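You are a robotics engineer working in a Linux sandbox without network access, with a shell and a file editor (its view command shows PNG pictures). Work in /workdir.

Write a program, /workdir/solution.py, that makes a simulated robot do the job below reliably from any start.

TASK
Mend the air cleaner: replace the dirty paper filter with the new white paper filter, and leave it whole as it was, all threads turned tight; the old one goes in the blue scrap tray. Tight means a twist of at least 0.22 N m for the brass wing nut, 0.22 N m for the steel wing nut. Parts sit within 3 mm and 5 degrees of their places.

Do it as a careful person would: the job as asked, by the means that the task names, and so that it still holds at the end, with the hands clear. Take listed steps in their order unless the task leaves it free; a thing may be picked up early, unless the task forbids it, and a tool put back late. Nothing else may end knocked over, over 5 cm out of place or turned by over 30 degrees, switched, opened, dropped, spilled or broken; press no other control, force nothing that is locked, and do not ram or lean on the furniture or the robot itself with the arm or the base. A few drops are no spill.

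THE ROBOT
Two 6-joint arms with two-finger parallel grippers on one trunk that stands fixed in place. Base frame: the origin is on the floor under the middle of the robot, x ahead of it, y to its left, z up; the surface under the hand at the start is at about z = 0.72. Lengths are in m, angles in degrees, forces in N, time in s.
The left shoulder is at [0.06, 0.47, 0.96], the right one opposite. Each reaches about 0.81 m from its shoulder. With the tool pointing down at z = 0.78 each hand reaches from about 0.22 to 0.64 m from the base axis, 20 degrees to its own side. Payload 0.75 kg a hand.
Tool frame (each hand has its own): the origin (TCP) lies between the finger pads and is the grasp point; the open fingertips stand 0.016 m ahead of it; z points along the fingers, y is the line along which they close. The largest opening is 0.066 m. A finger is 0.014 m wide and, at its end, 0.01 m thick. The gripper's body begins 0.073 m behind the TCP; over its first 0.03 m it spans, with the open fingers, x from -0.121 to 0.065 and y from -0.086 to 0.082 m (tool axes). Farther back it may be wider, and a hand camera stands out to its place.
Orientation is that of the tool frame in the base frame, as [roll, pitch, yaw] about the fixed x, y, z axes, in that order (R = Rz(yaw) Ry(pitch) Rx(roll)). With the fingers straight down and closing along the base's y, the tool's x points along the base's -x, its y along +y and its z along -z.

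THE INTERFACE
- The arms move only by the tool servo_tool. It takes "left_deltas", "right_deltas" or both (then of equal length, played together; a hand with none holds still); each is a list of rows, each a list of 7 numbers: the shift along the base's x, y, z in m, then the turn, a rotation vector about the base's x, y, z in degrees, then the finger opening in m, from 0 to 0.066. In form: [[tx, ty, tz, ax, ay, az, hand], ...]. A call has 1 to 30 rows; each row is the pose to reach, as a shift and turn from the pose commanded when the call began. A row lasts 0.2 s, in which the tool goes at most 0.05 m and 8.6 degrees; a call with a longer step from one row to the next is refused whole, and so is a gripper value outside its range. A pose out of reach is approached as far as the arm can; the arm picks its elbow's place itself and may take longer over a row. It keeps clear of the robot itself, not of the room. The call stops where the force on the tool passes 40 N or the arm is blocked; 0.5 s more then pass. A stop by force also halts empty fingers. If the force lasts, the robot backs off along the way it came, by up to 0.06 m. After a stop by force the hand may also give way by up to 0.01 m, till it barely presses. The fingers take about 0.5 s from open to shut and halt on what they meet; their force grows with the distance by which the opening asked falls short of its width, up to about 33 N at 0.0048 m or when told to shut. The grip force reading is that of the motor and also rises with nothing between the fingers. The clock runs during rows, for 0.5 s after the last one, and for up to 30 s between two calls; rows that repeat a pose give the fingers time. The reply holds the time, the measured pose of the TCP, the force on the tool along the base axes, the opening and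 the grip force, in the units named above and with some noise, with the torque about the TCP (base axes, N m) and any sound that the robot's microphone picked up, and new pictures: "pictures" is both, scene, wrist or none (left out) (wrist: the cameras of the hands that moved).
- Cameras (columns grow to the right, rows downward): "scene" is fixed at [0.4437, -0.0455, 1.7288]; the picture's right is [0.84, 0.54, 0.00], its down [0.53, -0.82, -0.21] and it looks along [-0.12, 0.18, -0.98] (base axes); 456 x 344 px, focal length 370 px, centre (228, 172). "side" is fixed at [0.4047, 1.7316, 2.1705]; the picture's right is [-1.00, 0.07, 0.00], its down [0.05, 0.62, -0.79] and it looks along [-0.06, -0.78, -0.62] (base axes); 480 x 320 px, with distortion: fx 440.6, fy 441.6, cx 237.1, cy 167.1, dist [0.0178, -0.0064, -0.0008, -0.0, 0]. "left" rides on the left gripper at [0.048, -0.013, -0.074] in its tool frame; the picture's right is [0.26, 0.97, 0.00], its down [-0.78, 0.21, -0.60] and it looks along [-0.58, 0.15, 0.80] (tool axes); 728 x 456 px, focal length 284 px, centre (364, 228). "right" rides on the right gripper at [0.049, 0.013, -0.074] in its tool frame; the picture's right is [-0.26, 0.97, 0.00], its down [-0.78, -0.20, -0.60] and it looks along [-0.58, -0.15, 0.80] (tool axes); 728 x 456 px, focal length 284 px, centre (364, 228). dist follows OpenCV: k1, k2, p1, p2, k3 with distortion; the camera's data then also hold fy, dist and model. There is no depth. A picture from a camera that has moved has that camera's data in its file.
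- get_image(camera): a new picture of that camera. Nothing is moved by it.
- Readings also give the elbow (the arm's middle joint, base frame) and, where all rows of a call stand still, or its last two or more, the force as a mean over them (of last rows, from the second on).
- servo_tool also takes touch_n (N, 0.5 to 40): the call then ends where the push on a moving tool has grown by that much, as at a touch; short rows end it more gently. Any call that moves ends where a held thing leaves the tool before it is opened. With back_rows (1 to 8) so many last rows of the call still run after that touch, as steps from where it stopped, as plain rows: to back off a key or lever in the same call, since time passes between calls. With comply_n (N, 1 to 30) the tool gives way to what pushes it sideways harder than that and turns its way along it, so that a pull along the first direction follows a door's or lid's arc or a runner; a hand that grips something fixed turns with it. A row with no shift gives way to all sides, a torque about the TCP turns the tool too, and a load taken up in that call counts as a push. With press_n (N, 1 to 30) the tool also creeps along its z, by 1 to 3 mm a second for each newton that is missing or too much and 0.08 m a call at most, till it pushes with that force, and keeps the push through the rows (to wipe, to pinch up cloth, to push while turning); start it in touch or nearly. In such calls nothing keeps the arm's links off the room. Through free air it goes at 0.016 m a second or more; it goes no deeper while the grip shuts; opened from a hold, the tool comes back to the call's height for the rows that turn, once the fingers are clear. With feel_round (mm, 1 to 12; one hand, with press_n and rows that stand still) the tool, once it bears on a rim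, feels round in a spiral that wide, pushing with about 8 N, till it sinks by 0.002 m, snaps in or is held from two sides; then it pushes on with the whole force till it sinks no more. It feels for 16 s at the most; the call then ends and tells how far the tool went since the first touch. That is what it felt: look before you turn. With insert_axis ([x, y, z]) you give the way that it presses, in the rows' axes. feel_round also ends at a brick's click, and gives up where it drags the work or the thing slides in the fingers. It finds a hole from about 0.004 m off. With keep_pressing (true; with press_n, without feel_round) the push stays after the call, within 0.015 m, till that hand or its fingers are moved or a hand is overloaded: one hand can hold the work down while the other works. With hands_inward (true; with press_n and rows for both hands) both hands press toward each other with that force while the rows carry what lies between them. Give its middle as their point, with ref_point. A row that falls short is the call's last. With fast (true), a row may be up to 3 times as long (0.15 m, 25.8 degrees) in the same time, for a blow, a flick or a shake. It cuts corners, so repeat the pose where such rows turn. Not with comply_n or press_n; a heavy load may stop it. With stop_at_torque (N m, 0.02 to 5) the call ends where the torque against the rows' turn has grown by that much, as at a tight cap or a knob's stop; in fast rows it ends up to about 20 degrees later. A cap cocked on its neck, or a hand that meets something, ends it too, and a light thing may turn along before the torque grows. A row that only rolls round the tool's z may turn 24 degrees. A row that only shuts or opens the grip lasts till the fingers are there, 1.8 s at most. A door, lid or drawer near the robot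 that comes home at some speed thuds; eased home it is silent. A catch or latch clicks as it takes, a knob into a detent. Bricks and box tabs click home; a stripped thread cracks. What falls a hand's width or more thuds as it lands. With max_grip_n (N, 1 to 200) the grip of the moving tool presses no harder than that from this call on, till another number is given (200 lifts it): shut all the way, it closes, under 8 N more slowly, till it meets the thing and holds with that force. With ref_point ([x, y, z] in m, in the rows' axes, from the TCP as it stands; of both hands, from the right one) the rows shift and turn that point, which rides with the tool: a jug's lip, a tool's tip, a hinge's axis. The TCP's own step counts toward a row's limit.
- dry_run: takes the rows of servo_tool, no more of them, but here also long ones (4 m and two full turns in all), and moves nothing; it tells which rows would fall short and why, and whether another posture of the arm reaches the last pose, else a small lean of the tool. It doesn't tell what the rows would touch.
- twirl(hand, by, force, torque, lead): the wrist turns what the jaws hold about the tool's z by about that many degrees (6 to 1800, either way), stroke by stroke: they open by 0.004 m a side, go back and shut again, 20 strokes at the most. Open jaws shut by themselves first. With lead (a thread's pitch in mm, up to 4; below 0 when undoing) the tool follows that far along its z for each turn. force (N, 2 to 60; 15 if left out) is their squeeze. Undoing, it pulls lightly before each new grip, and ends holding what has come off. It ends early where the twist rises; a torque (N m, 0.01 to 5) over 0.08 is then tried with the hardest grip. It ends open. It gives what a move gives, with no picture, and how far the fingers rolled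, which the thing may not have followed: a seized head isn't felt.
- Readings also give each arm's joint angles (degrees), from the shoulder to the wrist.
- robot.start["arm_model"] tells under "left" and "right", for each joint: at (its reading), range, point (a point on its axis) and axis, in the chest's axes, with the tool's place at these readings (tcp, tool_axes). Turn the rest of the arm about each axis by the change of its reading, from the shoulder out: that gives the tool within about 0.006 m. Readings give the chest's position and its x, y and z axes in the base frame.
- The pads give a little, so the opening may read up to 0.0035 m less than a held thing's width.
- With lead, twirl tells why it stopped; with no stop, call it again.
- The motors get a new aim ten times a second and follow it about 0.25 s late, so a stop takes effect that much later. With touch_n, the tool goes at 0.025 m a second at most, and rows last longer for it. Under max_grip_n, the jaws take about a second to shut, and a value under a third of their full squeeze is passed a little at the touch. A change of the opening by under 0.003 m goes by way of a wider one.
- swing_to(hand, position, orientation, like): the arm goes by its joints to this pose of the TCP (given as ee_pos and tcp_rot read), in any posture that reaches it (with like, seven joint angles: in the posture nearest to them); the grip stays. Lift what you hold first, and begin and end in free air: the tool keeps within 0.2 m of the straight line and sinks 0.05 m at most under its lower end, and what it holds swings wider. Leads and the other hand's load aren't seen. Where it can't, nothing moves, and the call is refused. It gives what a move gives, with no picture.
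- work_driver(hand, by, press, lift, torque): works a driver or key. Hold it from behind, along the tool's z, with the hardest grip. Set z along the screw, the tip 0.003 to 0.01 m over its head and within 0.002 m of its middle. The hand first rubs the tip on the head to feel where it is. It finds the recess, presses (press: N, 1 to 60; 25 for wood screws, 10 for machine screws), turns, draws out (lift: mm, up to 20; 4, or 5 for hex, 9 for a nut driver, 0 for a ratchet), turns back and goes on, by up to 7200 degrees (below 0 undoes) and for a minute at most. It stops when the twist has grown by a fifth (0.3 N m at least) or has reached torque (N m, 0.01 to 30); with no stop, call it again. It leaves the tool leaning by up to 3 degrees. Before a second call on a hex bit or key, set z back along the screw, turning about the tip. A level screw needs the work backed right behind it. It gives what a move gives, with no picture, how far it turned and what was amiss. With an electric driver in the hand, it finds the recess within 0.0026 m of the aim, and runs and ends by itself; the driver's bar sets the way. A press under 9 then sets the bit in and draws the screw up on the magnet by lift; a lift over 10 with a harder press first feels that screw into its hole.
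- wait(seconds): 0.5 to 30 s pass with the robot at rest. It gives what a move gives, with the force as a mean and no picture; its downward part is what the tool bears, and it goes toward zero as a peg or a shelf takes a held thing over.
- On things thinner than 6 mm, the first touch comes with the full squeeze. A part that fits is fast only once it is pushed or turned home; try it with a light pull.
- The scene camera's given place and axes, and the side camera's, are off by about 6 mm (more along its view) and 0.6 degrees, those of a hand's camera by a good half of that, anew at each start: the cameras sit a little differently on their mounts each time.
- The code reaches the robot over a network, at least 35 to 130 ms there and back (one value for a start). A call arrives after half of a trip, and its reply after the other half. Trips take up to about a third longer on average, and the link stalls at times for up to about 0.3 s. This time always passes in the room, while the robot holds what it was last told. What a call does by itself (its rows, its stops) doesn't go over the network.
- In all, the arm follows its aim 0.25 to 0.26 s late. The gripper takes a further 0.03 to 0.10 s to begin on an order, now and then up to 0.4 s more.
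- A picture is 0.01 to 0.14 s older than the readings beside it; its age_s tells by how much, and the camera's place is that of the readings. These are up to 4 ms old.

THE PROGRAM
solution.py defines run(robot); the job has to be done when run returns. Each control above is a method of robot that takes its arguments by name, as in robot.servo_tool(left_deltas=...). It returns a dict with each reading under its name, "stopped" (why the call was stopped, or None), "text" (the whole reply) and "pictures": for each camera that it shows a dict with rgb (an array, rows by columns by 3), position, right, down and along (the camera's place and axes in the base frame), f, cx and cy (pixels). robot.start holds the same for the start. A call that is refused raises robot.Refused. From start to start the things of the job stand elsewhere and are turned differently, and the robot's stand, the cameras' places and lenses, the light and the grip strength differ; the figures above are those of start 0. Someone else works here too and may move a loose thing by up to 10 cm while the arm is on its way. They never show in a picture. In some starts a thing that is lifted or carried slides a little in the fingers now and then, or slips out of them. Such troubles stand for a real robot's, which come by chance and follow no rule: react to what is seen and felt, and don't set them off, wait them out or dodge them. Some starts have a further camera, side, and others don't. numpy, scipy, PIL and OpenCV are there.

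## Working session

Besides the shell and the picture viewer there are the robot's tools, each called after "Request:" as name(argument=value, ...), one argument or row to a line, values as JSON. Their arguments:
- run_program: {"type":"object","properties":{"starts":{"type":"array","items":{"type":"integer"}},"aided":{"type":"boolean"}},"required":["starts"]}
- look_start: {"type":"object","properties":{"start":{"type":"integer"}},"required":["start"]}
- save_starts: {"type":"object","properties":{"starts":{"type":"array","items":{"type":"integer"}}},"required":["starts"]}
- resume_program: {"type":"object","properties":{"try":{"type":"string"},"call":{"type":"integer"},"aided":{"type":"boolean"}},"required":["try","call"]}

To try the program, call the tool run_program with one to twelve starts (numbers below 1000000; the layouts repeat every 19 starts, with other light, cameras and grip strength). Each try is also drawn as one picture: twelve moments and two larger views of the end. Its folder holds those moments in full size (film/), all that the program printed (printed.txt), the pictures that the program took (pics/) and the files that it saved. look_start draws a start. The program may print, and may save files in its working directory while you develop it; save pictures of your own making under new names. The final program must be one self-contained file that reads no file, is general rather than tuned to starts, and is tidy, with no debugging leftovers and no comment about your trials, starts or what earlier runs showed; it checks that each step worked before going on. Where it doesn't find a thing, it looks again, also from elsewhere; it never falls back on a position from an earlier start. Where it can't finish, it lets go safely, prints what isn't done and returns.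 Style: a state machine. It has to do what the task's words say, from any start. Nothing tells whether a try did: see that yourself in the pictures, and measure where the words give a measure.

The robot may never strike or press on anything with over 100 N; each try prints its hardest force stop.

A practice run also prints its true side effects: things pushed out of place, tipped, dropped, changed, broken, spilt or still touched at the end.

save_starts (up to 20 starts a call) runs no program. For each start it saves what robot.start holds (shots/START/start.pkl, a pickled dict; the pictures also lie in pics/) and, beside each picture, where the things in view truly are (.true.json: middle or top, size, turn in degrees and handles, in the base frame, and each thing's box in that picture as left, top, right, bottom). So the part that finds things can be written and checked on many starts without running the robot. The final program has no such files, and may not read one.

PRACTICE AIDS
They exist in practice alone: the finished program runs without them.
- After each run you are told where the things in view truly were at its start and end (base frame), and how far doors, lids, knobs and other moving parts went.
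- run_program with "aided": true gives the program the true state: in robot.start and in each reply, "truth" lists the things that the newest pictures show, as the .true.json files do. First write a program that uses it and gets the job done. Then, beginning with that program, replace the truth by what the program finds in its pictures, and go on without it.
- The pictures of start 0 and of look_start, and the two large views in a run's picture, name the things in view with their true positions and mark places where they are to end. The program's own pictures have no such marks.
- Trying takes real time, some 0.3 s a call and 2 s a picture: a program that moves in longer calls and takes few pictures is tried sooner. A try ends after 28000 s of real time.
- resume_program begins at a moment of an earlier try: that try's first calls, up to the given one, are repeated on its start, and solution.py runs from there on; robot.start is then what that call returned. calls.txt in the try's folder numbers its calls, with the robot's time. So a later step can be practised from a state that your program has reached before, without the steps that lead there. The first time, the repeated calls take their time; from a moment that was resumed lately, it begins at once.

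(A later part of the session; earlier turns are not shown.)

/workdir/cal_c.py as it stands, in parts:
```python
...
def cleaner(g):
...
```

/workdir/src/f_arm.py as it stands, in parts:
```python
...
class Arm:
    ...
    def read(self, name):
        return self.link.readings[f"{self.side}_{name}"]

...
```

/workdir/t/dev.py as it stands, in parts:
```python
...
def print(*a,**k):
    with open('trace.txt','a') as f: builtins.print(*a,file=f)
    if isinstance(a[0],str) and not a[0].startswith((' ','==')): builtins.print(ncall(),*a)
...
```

```bash
cd /workdir && python3 - <<'EOF'
p='src/a_base.py'
s=open(p).read()
doc='''"""Replaces the paper filter of an air cleaner.

The cleaner is taken apart down its stud (steel wing nut, cover, foam sleeve, brass wing nut, dirty filter), the
dirty filter goes into the tray, and the rest is fitted again round the new filter, with both nuts turned tight.

Things are found by fitting models of their outlines to the pictures. The hands' cameras are calibrated on the fingers
and levelled on the cleaner, and each move near a part is aimed from a fresh picture. `Job` is the state machine.
Lengths are in m, angles in degrees, forces in N.
"""

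'''
if not s.startswith('"""'):
    open(p,'w').write(doc+s)
EOF
cat src/a_base.py | sed -n 60,100p; cat src/f_arm.py src/g_eye.py
```

```text
def tilt_onto(a, b):
    """The smallest rotation that takes direction a to direction b."""
    return turn(unit(np.cross(a, b)) * np.radians(angle_between(a, b)))


def in_batches(function, rows, size):
    return np.concatenate([function(batch) for batch in np.array_split(rows, len(rows) // size + 1)])


class Pose:
    def __init__(self, pos=(0, 0, 0), rot=None):
        self.pos = np.array(pos, float)
        self.rot = np.eye(3) if rot is None else np.array(rot, float)

    def __matmul__(self, other):
        return Pose(self.at(other.pos), self.rot @ other.rot)

    def at(self, points):
        return np.asarray(points, float) @ self.rot.T + self.pos

    def inverse(self):
        return Pose(-self.pos @ self.rot, self.rot.T)

    def shifted(self, step):
        return Pose(self.pos + step, self.rot)

    def turned(self, rot, pivot):
        return Pose(pivot + rot @ (self.pos - pivot), rot @ self.rot)

    @property
    def axis(self):
        return self.rot[:, 2]

    @property
    def tilted(self):
        return angle_between(self.axis, UP) > 7

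    @property
    def yaw(self):
        return bearing(self.rot[:, 0])


# ---------------------------------------------------------------- arms

WAIST, SHOULDER, ELBOW, FOREARM, WRIST, ROLL = range(6)
WIDE = 0.066
FINGERS_DOWN = np.diag([-1.0, 1.0, -1.0])
STRETCH = 0.59  # the farthest that a wrist is taken from its shoulder in free moves
USUAL_LAG = np.array([[-0.17, -2.2, -0.9, -0.13, -0.33, -0.25], [0.14, -0.1, 0.0, 0.13, 0.22, 0.22]])
LAG_SPREAD = np.array([0.4, 1.3, 0.8, 0.5, 0.6, 0.5])


class Trouble(Exception):
    """A step did not do what it should."""


class Link:
    """The robot, with its newest readings."""

    def __init__(self, robot):
        self.robot = robot
        self.readings = dict(robot.start)

    def call(self, name, **arguments):
        try:
            reply = getattr(self.robot, name)(**arguments)
        except self.robot.Refused as refusal:
            raise Trouble(f"the robot refused {name}: {refusal}") from refusal
        self.readings.update(reply)
        return reply


class Chain:
    """An arm's six joints. Angles are in degrees, and a rising roll turns a nut tight."""

    def __init__(self, start, side):
        model = start["arm_model"][side]
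        points = np.array([*model["point"], model["tcp"]]) + start["chest position"]
        self.shoulder = points[1]
        self.upper, self.fore, self.hand = np.linalg.norm(points[[3, 5, 7]] - points[[1, 3, 5]], axis=1)
        crank = model["at"][3] - angle_between(points[3] - points[1], points[5] - points[3])
        self.low, self.high = np.array(model["range"])[[0, 1, 3, 4, 5, 6]].T + [0, crank, -crank, 0, 0, 0]

    def forward(self, angles):
        upper = about_z(angles[WAIST]) @ about_y(angles[SHOULDER])
        fore = upper @ about_y(angles[ELBOW])
        hand = fore @ about_z(angles[FOREARM]) @ about_y(angles[WRIST]) @ about_z(angles[ROLL])
        return Pose(self.shoulder + (self.upper * upper + self.fore * fore + self.hand * hand)[:, 2], hand)

    def inverse(self, pose):
        wrist = self.wrist(pose)
        elbow = np.arccos(np.clip((wrist @ wrist - self.upper ** 2 - self.fore ** 2) / (2 * self.upper * self.fore),
                                  -1, 1))
        shoulder = angle_between(wrist, UP) - bearing([self.upper + self.fore * np.cos(elbow),
                                                       self.fore * np.sin(elbow)])
        hand = (about_z(bearing(wrist)) @ about_y(shoulder + np.degrees(elbow))).T @ pose.rot
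        return np.array([bearing(wrist), shoulder, np.degrees(elbow), bearing(hand[:, 2]),
                         angle_between(hand[:, 2], UP), bearing([-hand[2, 0], hand[2, 1]])])

    def wrist(self, pose):
        return pose.pos - self.hand * pose.axis - self.shoulder

    def azimuth(self, point):
        return bearing(point - self.shoulder)

    def reaches(self, pose, stretch=STRETCH, spare=4):
        if not 0.2 < np.linalg.norm(self.wrist(pose)) <= stretch:
            return False
        angles = self.inverse(pose)
        return bool(np.all((angles > self.low + spare) & (angles < self.high - spare)))

    def eased(self, pose, stretch=STRETCH):
        """The pose, leant just enough to bring the wrist within reach."""
        hinge = np.radians(unit(np.cross(pose.axis, pose.pos - self.shoulder)))
        for lean in np.arange(0, 60, 0.5):
            leant = Pose(pose.pos, turn(hinge * lean) @ pose.rot)
            if np.linalg.norm(self.wrist(leant)) <= stretch:
                return leant
        return pose


class Arm:
    """One arm. Each joint trails its command by an amount that depends on the way it is going: `lag` holds that
    for both ways and is learnt from the readings. `sag` is the hand's tilt that the readings don't show.
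    After a call that ended early the arm is `adrift`: its command is known only roughly."""

    def __init__(self, link, side):
        self.link, self.side = link, side
        self.chain = Chain(link.robot.start, side)
        self.lag = USUAL_LAG.copy()
        self.way = np.ones(6, int)
        self.sag = np.zeros(3)
        self.command = self.meant = self.angles
        self.opening = WIDE
        self.adrift = True

    def read(self, name):
        return self.link.readings[f"{self.side}_{name}"]

    @property
    def angles(self):
        rot = Rotation.from_euler("xyz", self.read("tcp_rot"), degrees=True).as_matrix()
        return self.chain.inverse(Pose(self.read("ee_pos"), rot))

    @property
    def pose(self):
        return self.pose_at(self.angles)

    @property
    def twist(self):
        """The torque with which the hand turns clockwise."""
        return float(-self.pose.axis @ self.read("moment"))

    def sagged(self, pose, share=1.0):
        return Pose(pose.pos, turn(about_z(self.chain.azimuth(pose.pos)) @ self.sag * share) @ pose.rot)

    def pose_at(self, angles):
        return self.sagged(self.chain.forward(angles))

    def level(self, seen_up):
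        """Learns the sag from the direction in which an upright thing seems to stand."""
        self.sag = self.sag + about_z(-self.chain.azimuth(self.pose.pos)) @ turn_vector(tilt_onto(seen_up, UP))

    def send(self, rows, **options):
        """Plays rows. Returns whether a stop on torque ended them; any other early end is trouble."""
        reply = self.link.call("servo_tool", **{f"{self.side}_deltas": np.array(rows, float).tolist()},
                               pictures="none", **options)
        if reply["stopped"] or "as far as the arm can" in reply["text"] and np.array(rows)[:, :6].any():
            self.meant, self.adrift = self.angles, True
            if "torque grew" not in str(reply["stopped"]):
                self.command = self.meant
                raise Trouble(f"the {self.side} arm stopped: {reply['stopped'] or 'out of reach'}")
            self.command = np.r_[self.command[:ROLL], self.meant[ROLL]]
        return bool(reply["stopped"])

    def play(self, commands, hold=1):
        commands = list(commands) + [commands[-1]] * hold
        for batch in np.array_split(commands, (len(commands) + 20) // 21):
            first = self.chain.forward(self.command)
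            aims = [self.chain.forward(command) for command in batch]
            self.send([[*(aim.pos - first.pos), *np.degrees(turn_vector(aim.rot @ first.rot.T)), self.opening]
                       for aim in aims])
            self.command = batch[-1]

    def follow(self, path, learn=True):
        """Takes the joints along a list of angles."""
        commands, asked = [self.command], np.zeros(6, bool)
        for angles in path:
            going = np.abs(angles - self.meant) > 0.02
            self.way = np.where(going, angles > self.meant, self.way).astype(int)
            self.meant = np.where(going, angles, self.meant)
            asked |= going
            commands += self.rows_between(commands[-1], np.where(going, angles + self.lag[self.way, range(6)],
                                                                 commands[-1]))
        self.play(commands[1:])
        if learn:
            self.lag[self.way, range(6)] += 0.3 * asked * (not self.adrift) * np.clip(self.meant - self.angles, -1, 1)
            self.lag = np.sort(np.clip(self.lag, USUAL_LAG - LAG_SPREAD, USUAL_LAG + LAG_SPREAD), axis=0)
            self.meant = self.angles

    def rows_between(self, a, b):
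        start, end = self.chain.forward(a), self.chain.forward(b)
        count = int(max(np.linalg.norm(end.pos - start.pos) / 0.047,
                        np.degrees(np.linalg.norm(turn_vector(end.rot @ start.rot.T))) / 8.3)) + 1
        return list(np.linspace(a, b, count + 1)[1:])

    def move(self, *goals, step=0.03, learn=True):
        """Takes the tool along straight lines through the goals."""
        path = [self.meant]
        for goal in goals:
            goal = self.chain.eased(self.sagged(goal, -1), 0.601)
            start, first, last = self.chain.forward(path[-1]), path[-1], self.chain.inverse(goal)
            if not self.chain.reaches(goal, 0.602, 1.5):
                raise Trouble(f"the {self.side} arm cannot reach {np.round(goal.pos, 3)}")
            swing = turn_vector(tilt_onto(start.axis, goal.axis))
            count = int(max(np.linalg.norm(goal.pos - start.pos) / step,
                            np.degrees(np.linalg.norm(swing)) / 5, abs(last[ROLL] - first[ROLL]) / 6.5)) + 1
            for share in np.linspace(0, 1, count + 1)[1:]:
                angles = self.chain.inverse(Pose(start.pos + (goal.pos - start.pos) * share,
                                                 turn(swing * share) @ start.rot))
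                angles[ROLL] = first[ROLL] + (last[ROLL] - first[ROLL]) * share
                path.append(angles)
        self.follow(path[1:], learn)

    def swing(self, goal):
        """Goes to a pose in free air, after which the command is known exactly."""
        self.link.call("swing_to", hand=self.side, position=goal.pos.tolist(), like=list(self.read("joint angles")),
                       orientation=Rotation.from_matrix(goal.rot).as_euler("xyz", degrees=True).tolist())
        self.command, self.meant, self.adrift = self.chain.inverse(goal), self.angles, False

    def steps_to(self, point, target):
        """The turns of shoulder, forearm and wrist that bring a point of the tool onto a target close by,
        and how far each of them moves it."""
        angles = self.angles
        here = self.pose_at(angles).at(point)
        joints = np.eye(6)[[SHOULDER, FOREARM, WRIST]]
        motions = np.array([self.pose_at(angles + 0.1 * joint).at(point) - here for joint in joints]) / 0.1
        steps = np.linalg.solve(motions.T, target - here)
        return joints * steps[:, None], np.abs(steps) * np.linalg.norm(motions, axis=1)

    def trim(self, point, target, across, along=np.inf):
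        """Brings a point of the tool onto a target; without `along`, onto the shoulder's arc through it."""
        for _ in range(10):
            steps, sizes = self.steps_to(point, target)
            wrong = sizes > [along, across, across]
            if not wrong.any():
                return
            self.meant = self.angles
            self.follow([self.meant + np.clip(wrong @ steps, -2, 2)])

    def dip(self, point, rise):
        """Raises or lowers a point of the tool a little by the shoulder alone, which cannot stray sideways."""
        self.meant = self.angles
        step = self.steps_to(point, self.pose.at(point) + UP * rise)[0][0]
        self.follow([self.meant + step * share for share in (0.33, 0.67, 1)], learn=False)

    def nudge(self, rise):
        """The same for an arm that may be adrift: the command creeps on till the tool has followed, then slackens."""
        start, way = self.pose.pos[2], -np.sign(rise) * np.eye(6)[SHOULDER]
        for _ in range(16):
            if (self.pose.pos[2] - start) / rise > 0.75:
                break
            self.play([self.command + 0.14 * way], hold=0)
        self.play([self.command - 0.8 * way], hold=0)
        self.meant = self.angles

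    def slide(self, goal, step, push=8.0):
        """Goes straight to a pose above or below, step by step. Returns False if the tool meets something on the way.
        The push at which it gives up includes the joints' friction, which is higher on the way up."""
        start = self.pose_at(self.meant).pos
        way = unit(goal.pos - start)
        push += 7 * (way[2] > 0)
        for pos in np.linspace(start, goal.pos, int(np.linalg.norm(goal.pos - start) / step) + 2)[1:]:
            before = self.pose.pos
            self.move(Pose(pos, goal.rot), learn=False)
            force, slowed = -way[2] * self.read("contact_force")[2], (self.pose.pos - before) @ way < 0.5 * step
            if force > (push if slowed else push + 5) or (pos - self.pose.pos) @ way > 0.02:
                return False
        return True

    def relax(self):
        """Stops pushing, wherever the tool is."""
        self.meant = self.angles
        self.play(self.rows_between(self.command, self.meant + self.lag.mean(0)), hold=0)

    def grip(self, opening, force=200.0):
        self.opening = opening
        self.send([[0, 0, 0, 0, 0, 0, opening]] * 2, max_grip_n=force)
        return self.read("width")

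    def spin(self, rows, shift=np.zeros(3), **options):
        """Plays rows of (roll, share of the shift, opening). Returns whether a stop on torque ended them."""
        aim = self.chain.forward(self.command)
        roll, share, self.opening = rows[-1]
        if self.send([[*(shift * share), *(aim.axis * roll), opening] for roll, share, opening in rows], **options):
            return True
        self.command = self.chain.inverse(aim.shifted(shift * share)) + np.eye(6)[ROLL] * roll
        self.meant = self.angles
        return False


PAD = np.array([0, 0, 0.008])  # where the finger pads bear, in the tool's frame


def grasp_pose(point, heading, lean, spin=0.0, axis=UP):
    """The tool with its pads at a point of a part whose axis is given. For an upright part the camera looks toward
    the heading, and a positive lean brings the camera over the point."""
    rot = tilt_onto(UP, axis) @ about_z(heading) @ about_y(lean) @ about_z(spin) @ FINGERS_DOWN
    return Pose(point - rot @ PAD, rot)


@cache
def hand_outline(opening, snug=False):
    """Points on the outside of a hand, in the tool's frame. Its body is a cross; unless the outline is to be snug,
    the corners are filled in."""
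    fingers = [(x * side, (opening / 2 + out) * flank, z)
               for x, out, z in ((0.007, 0, 0.016), (0.007, 0.01, 0.016), (0.011, 0, -0.002), (0.015, 0.02, -0.02),
                                 (0.025, 0.004, -0.03), (0.025, 0.037, -0.032), (0.025, 0.06, -0.05))
               for side in (-1, 1) for flank in (-1, 1)]
    body = grid([-0.121, *np.linspace(-0.1, 0.04, 8), 0.065], np.linspace(-0.086, 0.086, 9), [-0.068])
    if snug:
        body = body[np.abs(body[:, :2]).min(1) < 0.045]
    return np.vstack([fingers, body, *(circle(0.055, z, 12)[0] for z in (-0.11, -0.16, -0.21))])


class Hand(Arm):
    """An arm with its camera, whose place on the hand is measured from where the fingers show,
    and with the part that it holds."""

    def __init__(self, link, side):
        super().__init__(link, side)
        self.outward = 1 if side == "left" else -1
        self.mount = self.pose.inverse() @ View(link.robot.start["pictures"][side]).camera
        self.calibrated = self.levelled = self.resting = False
        self.part = self.hold = None

    def look(self):
        view = View(self.link.call("get_image", camera=self.side)["pictures"][self.side])
        view.camera = self.pose @ self.mount
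        if not self.calibrated and self.part is None:
            fingers = find_fingers(view, self.pose, self.read("width"))
            if fingers is not None:
                self.mount, self.calibrated = fingers.inverse() @ view.camera, True
                view.camera = self.pose @ self.mount
        view.blind = finger_mask(view, self.pose, self.read("width"))
        return view

    def would_see(self, tool, shape, pose):
        """How many points of a shape's edges would show past the fingers and the held part, with the tool at a pose."""
        view = View(self.link.robot.start["pictures"][self.side]).behind(self.part.shape, tool @ self.hold)
        view.camera = tool @ self.mount
        view.blind = finger_mask(view, tool, self.read("width"))
        return view.clear(view.project(trace(view, shape, pose)[0]), 15).sum()

    @property
    def held(self):
        return self.pose @ self.hold

    def grips(self, part):
        return -0.004 < self.read("width") - part.width < 0.005

    @property
    def has_part(self):
        """Whether the fingers still hold their part; a nut that has slid down is held by its wings."""
        part = self.part
        return part is not None and (self.grips(part) or not part.is_round and 0.0018 < self.read("width") < 0.0042)

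    def carrying(self, point, rot, axis=UP):
        """The tool's pose, turned nearly as given, in which the held part's axis goes out from a point."""
        rot = tilt_onto(rot @ self.hold.axis, axis) @ rot
        return Pose(point - rot @ self.hold.pos, rot)

    def play(self, commands, hold=1):
        super().play(commands, hold)
        if self.part and self.opening == 0 and not self.has_part:
            raise Trouble(f"the {self.part.name} has slipped out of the fingers")

    def hold_fits(self, view):
        """Fits of the held part: first as it was held, then as it may have slid and swung between the pads.
        A swing has to fit clearly better to count."""
        part, pivot = self.part, UP * self.part.pad
        for across, swing in [(0.004, 0)] + [(0.012, swing) for swing in (0, -5, 5, -11, 11, -19, 19)]:
            guess = self.held.turned(turn(self.pose.rot[:, 1] * np.radians(swing)), self.pose.at(PAD))
            if not part.is_round:
                near = sight_shifts(view, guess.at(pivot), across / 2, across / 2, 0.002)
                guess = best_yaw(view, part.shape, guess, near)
            for pose, support in locate(view, part.shape, guess, pivot, across, 3 if part.is_round else 1.5):
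                yield pose, support - 0.1 * bool(swing)

    def see_hold(self, view):
        """Measures how the part lies in the fingers."""
        pose, support = best_of(self.hold_fits(view), 0.84)
        if not self.has_part or support < 0.45:
            raise Trouble(f"the {self.part.name} is not in the fingers as it should be")
        self.hold = self.pose.inverse() @ pose

    def raised(self, pose, height):
        return self.chain.eased(pose.shifted(UP * max(height - pose.pos[2], 0)))

    def go(self, goal):
        """Goes to a pose by way of a height at which the hand and its load clear everything. Between two postures
        that differ much it hangs the hand straight down, which keeps the wrist from flipping."""
        droop = max(-(hand_outline(WIDE) @ pose.rot[2]).min() for pose in (self.pose, goal))
        height = BENCH_Z + STUD_TOP + 0.025 + max(np.linalg.norm(self.hold.pos) if self.part else 0.03, droop)
        self.resting = False
        if self.adrift:
            self.move(self.raised(self.pose, height), learn=False)
            self.swing(self.chain.forward(self.command))
        swing = angle_between(self.pose.axis, goal.axis)
        if np.linalg.norm((goal.pos - self.pose.pos)[:2]) < 0.025 and swing < 45:
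            return self.move(goal)
        way = [self.pose] if self.pose.pos[2] < height - 0.005 else []
        if swing > 60:
            way.append(grasp_pose((self.pose.pos + goal.pos) / 2, self.chain.azimuth(goal.pos), 0))
        if goal.pos[2] < height - 0.005:
            way.append(goal)
        return self.move(*(self.raised(pose, height) for pose in way), goal)

    def rest(self):
        if not self.resting:
            if self.pose.pos[2] < 1.0:
                self.move(self.raised(self.pose, 1.02))
            self.swing(Pose([0.28, 0.55 * self.outward, 1.05], FINGERS_DOWN))
            self.resting = True
```

```bash
cd /workdir && cat src/*.py > solution.py && python3 -m py_compile solution.py && echo ok && cp solution.py old/final_v1.py && mkdir -p old/src_v1 && cp src/*.py old/src_v1/ && awk 'length>120' solution.py | wc -l
```

```text
ok
0
```

Request:
run_program(
  starts=[200,201,202,203,204,205,206,207,208,209,210,211],
  aided=false,
)

```text
start 200: the program ran to its end; ended at 1190 s after 690 calls; force stops 0; side effects: none; picture: runs/050_start200/film.png
truly, at the start (base frame, m): white paper filter middle [0.428, 0.299, 0.75], turned -90.0 degrees; air cleaner cover middle [0.305, 0.1, 0.837], turned -90.0 degrees; steel wing nut middle [0.305, 0.1, 0.897], turned -90.0 degrees; scrap top [0.3, -0.1, 0.724], turned -90.0 degrees; blue scrap tray middle [0.3, -0.1, 0.735], turned -90.0 degrees; air cleaner base middle [0.305, 0.1, 0.81], turned -90.0 degrees
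truly, at the end (base frame, m): white paper filter middle [0.306, 0.098, 0.816], turned -121.0 degrees; air cleaner cover middle [0.307, 0.098, 0.837], turned -84.0 degrees; steel wing nut middle [0.306, 0.099, 0.897], turned 62.0 degrees; dirty paper filter middle [0.3, -0.113, 0.754], turned -107.0 degrees; scrap top [0.3, -0.1, 0.724], turned -90.0 degrees; microfibre cloth middle [0.34, -0.421, 0.723]
the air cleaner is mended

start 201: the program ran to its end; ended at 1298 s after 747 calls; force stops 0; side effects: none; picture: runs/050_start201/film.png
truly, at the start (base frame, m): white paper filter middle [0.324, 0.256, 0.75], turned 7.0 degrees; air cleaner cover middle [0.355, 0.05, 0.837], turned -90.0 degrees; steel wing nut middle [0.355, 0.05, 0.897], turned -90.0 degrees; scrap top [0.35, -0.15, 0.724], turned -90.0 degrees; blue scrap tray middle [0.35, -0.15, 0.735], turned -90.0 degrees; air cleaner base middle [0.355, 0.05, 0.81], turned -90.0 degrees; torch middle [0.595, -0.28, 0.742], turned -90.0 degrees
truly, at the end (base frame, m): white paper filter middle [0.356, 0.05, 0.816], turned 4.0 degrees; air cleaner cover middle [0.356, 0.049, 0.837], turned -78.0 degrees; steel wing nut middle [0.356, 0.05, 0.897], turned 86.0 degrees; dirty paper filter middle [0.35, -0.149, 0.754], turned -103.0 degrees; scrap top [0.35, -0.15, 0.724], turned -90.0 degrees; microfibre cloth middle [0.391, -0.471, 0.723]
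PICK_UP: the cover is not where it was
the air cleaner is mended

start 202: the program ran to its end; ended at 1276 s after 687 calls; force stops 0; side effects: none; picture: runs/050_start202/film.png
truly, at the start (base frame, m): white paper filter middle [0.493, 0.135, 0.75], turned 88.0 degrees; air cleaner cover middle [0.355, 0.05, 0.837], turned -90.0 degrees; steel wing nut middle [0.355, 0.05, 0.897], turned -90.0 degrees; scrap top [0.35, -0.15, 0.724], turned -90.0 degrees; air cleaner base middle [0.355, 0.05, 0.81], turned -90.0 degrees; blue scrap tray middle [0.35, -0.15, 0.735], turned -90.0 degrees
truly, at the end (base frame, m): white paper filter middle [0.355, 0.049, 0.816], turned 70.0 degrees; air cleaner cover middle [0.357, 0.049, 0.837], turned -90.0 degrees; steel wing nut middle [0.356, 0.049, 0.897], turned 87.0 degrees; dirty paper filter middle [0.351, -0.148, 0.754], turned -104.0 degrees; scrap top [0.35, -0.15, 0.724], turned -90.0 degrees; microfibre cloth middle [0.391, -0.471, 0.723]
PICK_UP: the brass wing nut is not where it was
the air cleaner is mended

start 203: the program ran to its end; ended at 1417 s after 767 calls; force stops 0; side effects: none; picture: runs/050_start203/film.png
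truly, at the start (base frame, m): white paper filter middle [0.363, 0.135, 0.75], turned 26.0 degrees; air cleaner cover middle [0.428, -0.067, 0.837], turned -45.0 degrees; steel wing nut middle [0.428, -0.067, 0.897], turned -45.0 degrees; scrap top [0.566, -0.212, 0.724], turned -45.0 degrees; air cleaner base middle [0.428, -0.067, 0.81], turned -45.0 degrees; blue scrap tray middle [0.566, -0.212, 0.735], turned -45.0 degrees
truly, at the end (base frame, m): white paper filter middle [0.429, -0.066, 0.816], turned 21.0 degrees; air cleaner cover middle [0.43, -0.066, 0.837], turned -45.0 degrees; steel wing nut middle [0.429, -0.066, 0.897], turned -12.0 degrees; dirty paper filter middle [0.568, -0.209, 0.754], turned -21.0 degrees; scrap top [0.566, -0.212, 0.724], turned -45.0 degrees; combination pliers middle [0.249, 0.656, 0.719], turned -45.0 degrees; pliers jaw middle [0.238, 0.666, 0.72], turned to 0.0 degrees (shut 0.0, open 32.0); roll of black tape middle [0.332, 0.76, 0.723], turned -45.0 degrees
truly, parts that move: pliers jaw turns from 0 (shut) to 32 (open) degrees: 0 at the start, 0 to 0 on the way, 0 at the end
CHECK: the steel wing nut is not on its seat
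the air cleaner is mended

start 204: the program ran to its end; ended at 1205 s after 673 calls; force stops 0; side effects: none; picture: runs/050_start204/film.png
truly, at the start (base frame, m): white paper filter middle [0.472, 0.217, 0.75], turned -150.0 degrees; air cleaner cover middle [0.455, -0.05, 0.837], turned -90.0 degrees; steel wing nut middle [0.455, -0.05, 0.897], turned -90.0 degrees; scrap top [0.45, -0.25, 0.724], turned -90.0 degrees; air cleaner base middle [0.455, -0.05, 0.81], turned -90.0 degrees; blue scrap tray middle [0.45, -0.25, 0.735], turned -90.0 degrees
truly, at the end (base frame, m): white paper filter middle [0.458, -0.049, 0.816], turned -171.0 degrees; yellow foam sleeve middle [0.459, -0.05, 0.812], turned -83.0 degrees; brass wing nut middle [0.457, -0.05, 0.855], turned -87.0 degrees; air cleaner cover middle [0.458, -0.049, 0.837], turned -85.0 degrees; steel wing nut middle [0.457, -0.05, 0.897], turned -177.0 degrees; dirty paper filter middle [0.451, -0.248, 0.754], turned -107.0 degrees; scrap top [0.45, -0.25, 0.724], turned -90.0 degrees; microfibre cloth middle [0.491, -0.571, 0.723]
the air cleaner is mended

start 205: the program ran to its end; ended at 1209 s after 721 calls; force stops 0; side effects: none; picture: runs/050_start205/film.png
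truly, at the start (base frame, m): white paper filter middle [0.438, 0.326, 0.75], turned 83.0 degrees; air cleaner cover middle [0.455, 0.1, 0.837], turned -90.0 degrees; steel wing nut middle [0.455, 0.1, 0.897], turned -90.0 degrees; scrap top [0.45, -0.1, 0.724], turned -90.0 degrees; blue scrap tray middle [0.45, -0.1, 0.735], turned -90.0 degrees; air cleaner base middle [0.455, 0.1, 0.81], turned -90.0 degrees
truly, at the end (base frame, m): white paper filter middle [0.456, 0.1, 0.816], turned 59.0 degrees; air cleaner cover middle [0.456, 0.099, 0.837], turned -88.0 degrees; steel wing nut middle [0.456, 0.1, 0.897], turned 78.0 degrees; dirty paper filter middle [0.44, -0.104, 0.754], turned -60.0 degrees; scrap top [0.45, -0.1, 0.724], turned -90.0 degrees; microfibre cloth middle [0.49, -0.421, 0.723]
the air cleaner is mended

start 206: the program ran to its end; ended at 1240 s after 701 calls; force stops 0; side effects: none; picture: runs/050_start206/film.png
truly, at the start (base frame, m): white paper filter middle [0.405, 0.198, 0.75], turned 107.0 degrees; air cleaner cover middle [0.355, 0.05, 0.837], turned -90.0 degrees; steel wing nut middle [0.355, 0.05, 0.897], turned -90.0 degrees; scrap top [0.35, -0.15, 0.724], turned -90.0 degrees; air cleaner base middle [0.355, 0.05, 0.81], turned -90.0 degrees; blue scrap tray middle [0.35, -0.15, 0.735], turned -90.0 degrees
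truly, at the end (base frame, m): white paper filter middle [0.357, 0.048, 0.816], turned 91.0 degrees; air cleaner cover middle [0.357, 0.049, 0.837], turned -81.0 degrees; steel wing nut middle [0.356, 0.049, 0.897], turned 110.0 degrees; dirty paper filter middle [0.346, -0.15, 0.754], turned -103.0 degrees; scrap top [0.35, -0.15, 0.724], turned -90.0 degrees; microfibre cloth middle [0.39, -0.471, 0.723]
the air cleaner is mended

start 207: the program ran to its end; ended at 1379 s after 761 calls; force stops 0; side effects: none; picture: runs/050_start207/film.png
truly, at the start (base frame, m): white paper filter middle [0.339, 0.23, 0.75], turned -105.0 degrees; air cleaner cover middle [0.405, 0.0, 0.837], turned -90.0 degrees; steel wing nut middle [0.405, 0.0, 0.897], turned -90.0 degrees; scrap top [0.4, -0.2, 0.724], turned -90.0 degrees; air cleaner base middle [0.405, 0.0, 0.81], turned -90.0 degrees; blue scrap tray middle [0.4, -0.2, 0.735], turned -90.0 degrees
truly, at the end (base frame, m): white paper filter middle [0.408, 0.001, 0.816], turned -120.0 degrees; air cleaner cover middle [0.409, -0.001, 0.837], turned -109.0 degrees; steel wing nut middle [0.408, 0.0, 0.897], turned 87.0 degrees; dirty paper filter middle [0.4, -0.199, 0.754], turned -161.0 degrees; scrap top [0.4, -0.2, 0.724], turned -90.0 degrees; microfibre cloth middle [0.441, -0.521, 0.723]
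the air cleaner is mended

start 208: the program ran to its end; ended at 1656 s after 878 calls; force stops 0; side effects: none; picture: runs/050_start208/film.png
truly, at the start (base frame, m): white paper filter middle [0.534, 0.111, 0.75], turned -100.0 degrees; air cleaner cover middle [0.405, -0.05, 0.837], turned -90.0 degrees; steel wing nut middle [0.405, -0.05, 0.897], turned -90.0 degrees; scrap top [0.4, -0.25, 0.724], turned -90.0 degrees; air cleaner base middle [0.405, -0.05, 0.81], turned -90.0 degrees; blue scrap tray middle [0.4, -0.25, 0.735], turned -90.0 degrees
truly, at the end (base frame, m): white paper filter middle [0.406, -0.049, 0.816], turned -122.0 degrees; yellow foam sleeve middle [0.405, -0.05, 0.812], turned -90.0 degrees; brass wing nut middle [0.405, -0.05, 0.855], turned 12.0 degrees; air cleaner cover middle [0.406, -0.05, 0.837], turned -85.0 degrees; steel wing nut middle [0.405, -0.05, 0.897], turned 12.0 degrees; dirty paper filter middle [0.401, -0.251, 0.754], turned -107.0 degrees; scrap top [0.4, -0.25, 0.724], turned -90.0 degrees; microfibre cloth middle [0.44, -0.571, 0.723]
CHECK: the cover is not on its seat
the air cleaner is mended

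start 209: the program ran to its end; ended at 1276 s after 728 calls; force stops 0; side effects: none; picture: runs/050_start209/film.png
truly, at the start (base frame, m): white paper filter middle [0.397, 0.321, 0.75], turned -51.0 degrees; air cleaner cover middle [0.405, 0.05, 0.837], turned -90.0 degrees; steel wing nut middle [0.405, 0.05, 0.897], turned -90.0 degrees; scrap top [0.4, -0.15, 0.724], turned -90.0 degrees; air cleaner base middle [0.405, 0.05, 0.81], turned -90.0 degrees; blue scrap tray middle [0.4, -0.15, 0.735], turned -90.0 degrees
truly, at the end (base frame, m): white paper filter middle [0.406, 0.049, 0.816], turned -76.0 degrees; air cleaner cover middle [0.407, 0.049, 0.837], turned -89.0 degrees; steel wing nut middle [0.406, 0.05, 0.897], turned -96.0 degrees; dirty paper filter middle [0.403, -0.151, 0.754], turned -90.0 degrees; scrap top [0.4, -0.15, 0.724], turned -90.0 degrees; microfibre cloth middle [0.441, -0.471, 0.723]
the air cleaner is mended

start 210: the program ran to its end; ended at 1396 s after 814 calls; force stops 0; side effects: none; picture: runs/050_start210/film.png
truly, at the start (base frame, m): white paper filter middle [0.279, 0.331, 0.75], turned -74.0 degrees; air cleaner cover middle [0.255, 0.15, 0.837], turned -90.0 degrees; steel wing nut middle [0.255, 0.15, 0.897], turned -90.0 degrees; scrap top [0.25, -0.05, 0.724], turned -90.0 degrees; blue scrap tray middle [0.25, -0.05, 0.735], turned -90.0 degrees; air cleaner base middle [0.255, 0.15, 0.81], turned -90.0 degrees; torch middle [0.495, -0.18, 0.742], turned -90.0 degrees
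truly, at the end (base frame, m): white paper filter middle [0.256, 0.148, 0.816], turned -75.0 degrees; air cleaner cover middle [0.256, 0.148, 0.837], turned -126.0 degrees; steel wing nut middle [0.256, 0.149, 0.897], turned 70.0 degrees; dirty paper filter middle [0.251, -0.048, 0.754], turned -141.0 degrees; microfibre cloth middle [0.29, -0.371, 0.723]; tape measure middle [0.56, -0.59, 0.753], turned -80.0 degrees; nut driver middle [0.54, -0.4, 0.735], turned -92.0 degrees
CHECK: the cover is not on its seat
the air cleaner is mended

start 211: the program ran to its end; ended at 1327 s after 711 calls; force stops 0; side effects: none; picture: runs/050_start211/film.png
truly, at the start (base frame, m): white paper filter middle [0.438, 0.138, 0.75], turned 160.0 degrees; air cleaner cover middle [0.305, 0.1, 0.837], turned -90.0 degrees; steel wing nut middle [0.305, 0.1, 0.897], turned -90.0 degrees; scrap top [0.3, -0.1, 0.724], turned -90.0 degrees; blue scrap tray middle [0.3, -0.1, 0.735], turned -90.0 degrees; air cleaner base middle [0.305, 0.1, 0.81], turned -90.0 degrees; torch middle [0.545, -0.23, 0.742], turned -90.0 degrees
truly, at the end (base frame, m): white paper filter middle [0.306, 0.098, 0.816], turned -158.0 degrees; air cleaner cover middle [0.307, 0.098, 0.837], turned -91.0 degrees; steel wing nut middle [0.306, 0.099, 0.897], turned 80.0 degrees; dirty paper filter middle [0.3, -0.098, 0.754], turned -104.0 degrees; scrap top [0.3, -0.1, 0.724], turned -90.0 degrees; microfibre cloth middle [0.341, -0.421, 0.723]
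the air cleaner is mended
```

```bash
cd /workdir && ls runs/050_start200 runs/050_start200/film && python3 -c "
from PIL import Image
print(Image.open('runs/050_start200/film.png').size)"; cat runs/050_start2*/printed.txt; cat t/brk.py
```

```text
runs/050_start200:
calls.txt
film
film.png
pics
printed.txt
solution.py

runs/050_start200/film:
00_0s.png
01_48s.png
02_90s.png
03_129s.png
04_189s.png
05_265s.png
06_412s.png
07_569s.png
08_749s.png
09_875s.png
10_1025s.png
11_1190s.png
(1280, 1000)
the air cleaner is mended
PICK_UP: the cover is not where it was
the air cleaner is mended
PICK_UP: the brass wing nut is not where it was
the air cleaner is mended
CHECK: the steel wing nut is not on its seat
the air cleaner is mended
the air cleaner is mended
the air cleaner is mended
the air cleaner is mended
the air cleaner is mended
CHECK: the cover is not on its seat
the air cleaner is mended
the air cleaner is mended
CHECK: the cover is not on its seat
the air cleaner is mended
the air cleaner is mended
# measure the breakaway twist after each tightening, then tighten again
_creep=Job.creep
def _creep2(j,idle):
    if not _creep(j,idle): return False
    h=j.hand; top=h.twist; rec=[]
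    h.spin([(-2.5,0,0)]*2); last=h.twist; peak=0; step=0.5
    for _ in range(45):
        h.spin([(-step,0,0)]); t=h.twist; rec.append((round(float(h.angles[ROLL]),1),round(t,2)))
        step=0.35 if last-t>0.02 else min(1.6*step,2.0); last=t; peak=min(peak,t)
        if peak<-0.15 and t>-0.13: break
    print(f' {ncall()} BREAK {j.part.name} top {top:.2f} idle {idle:.2f} peak {peak:.2f}',rec)
    for _ in range(8):
        if _creep(j,idle): return True
        if h.command[ROLL]>160: break
    return False
Job.creep=_creep2
```

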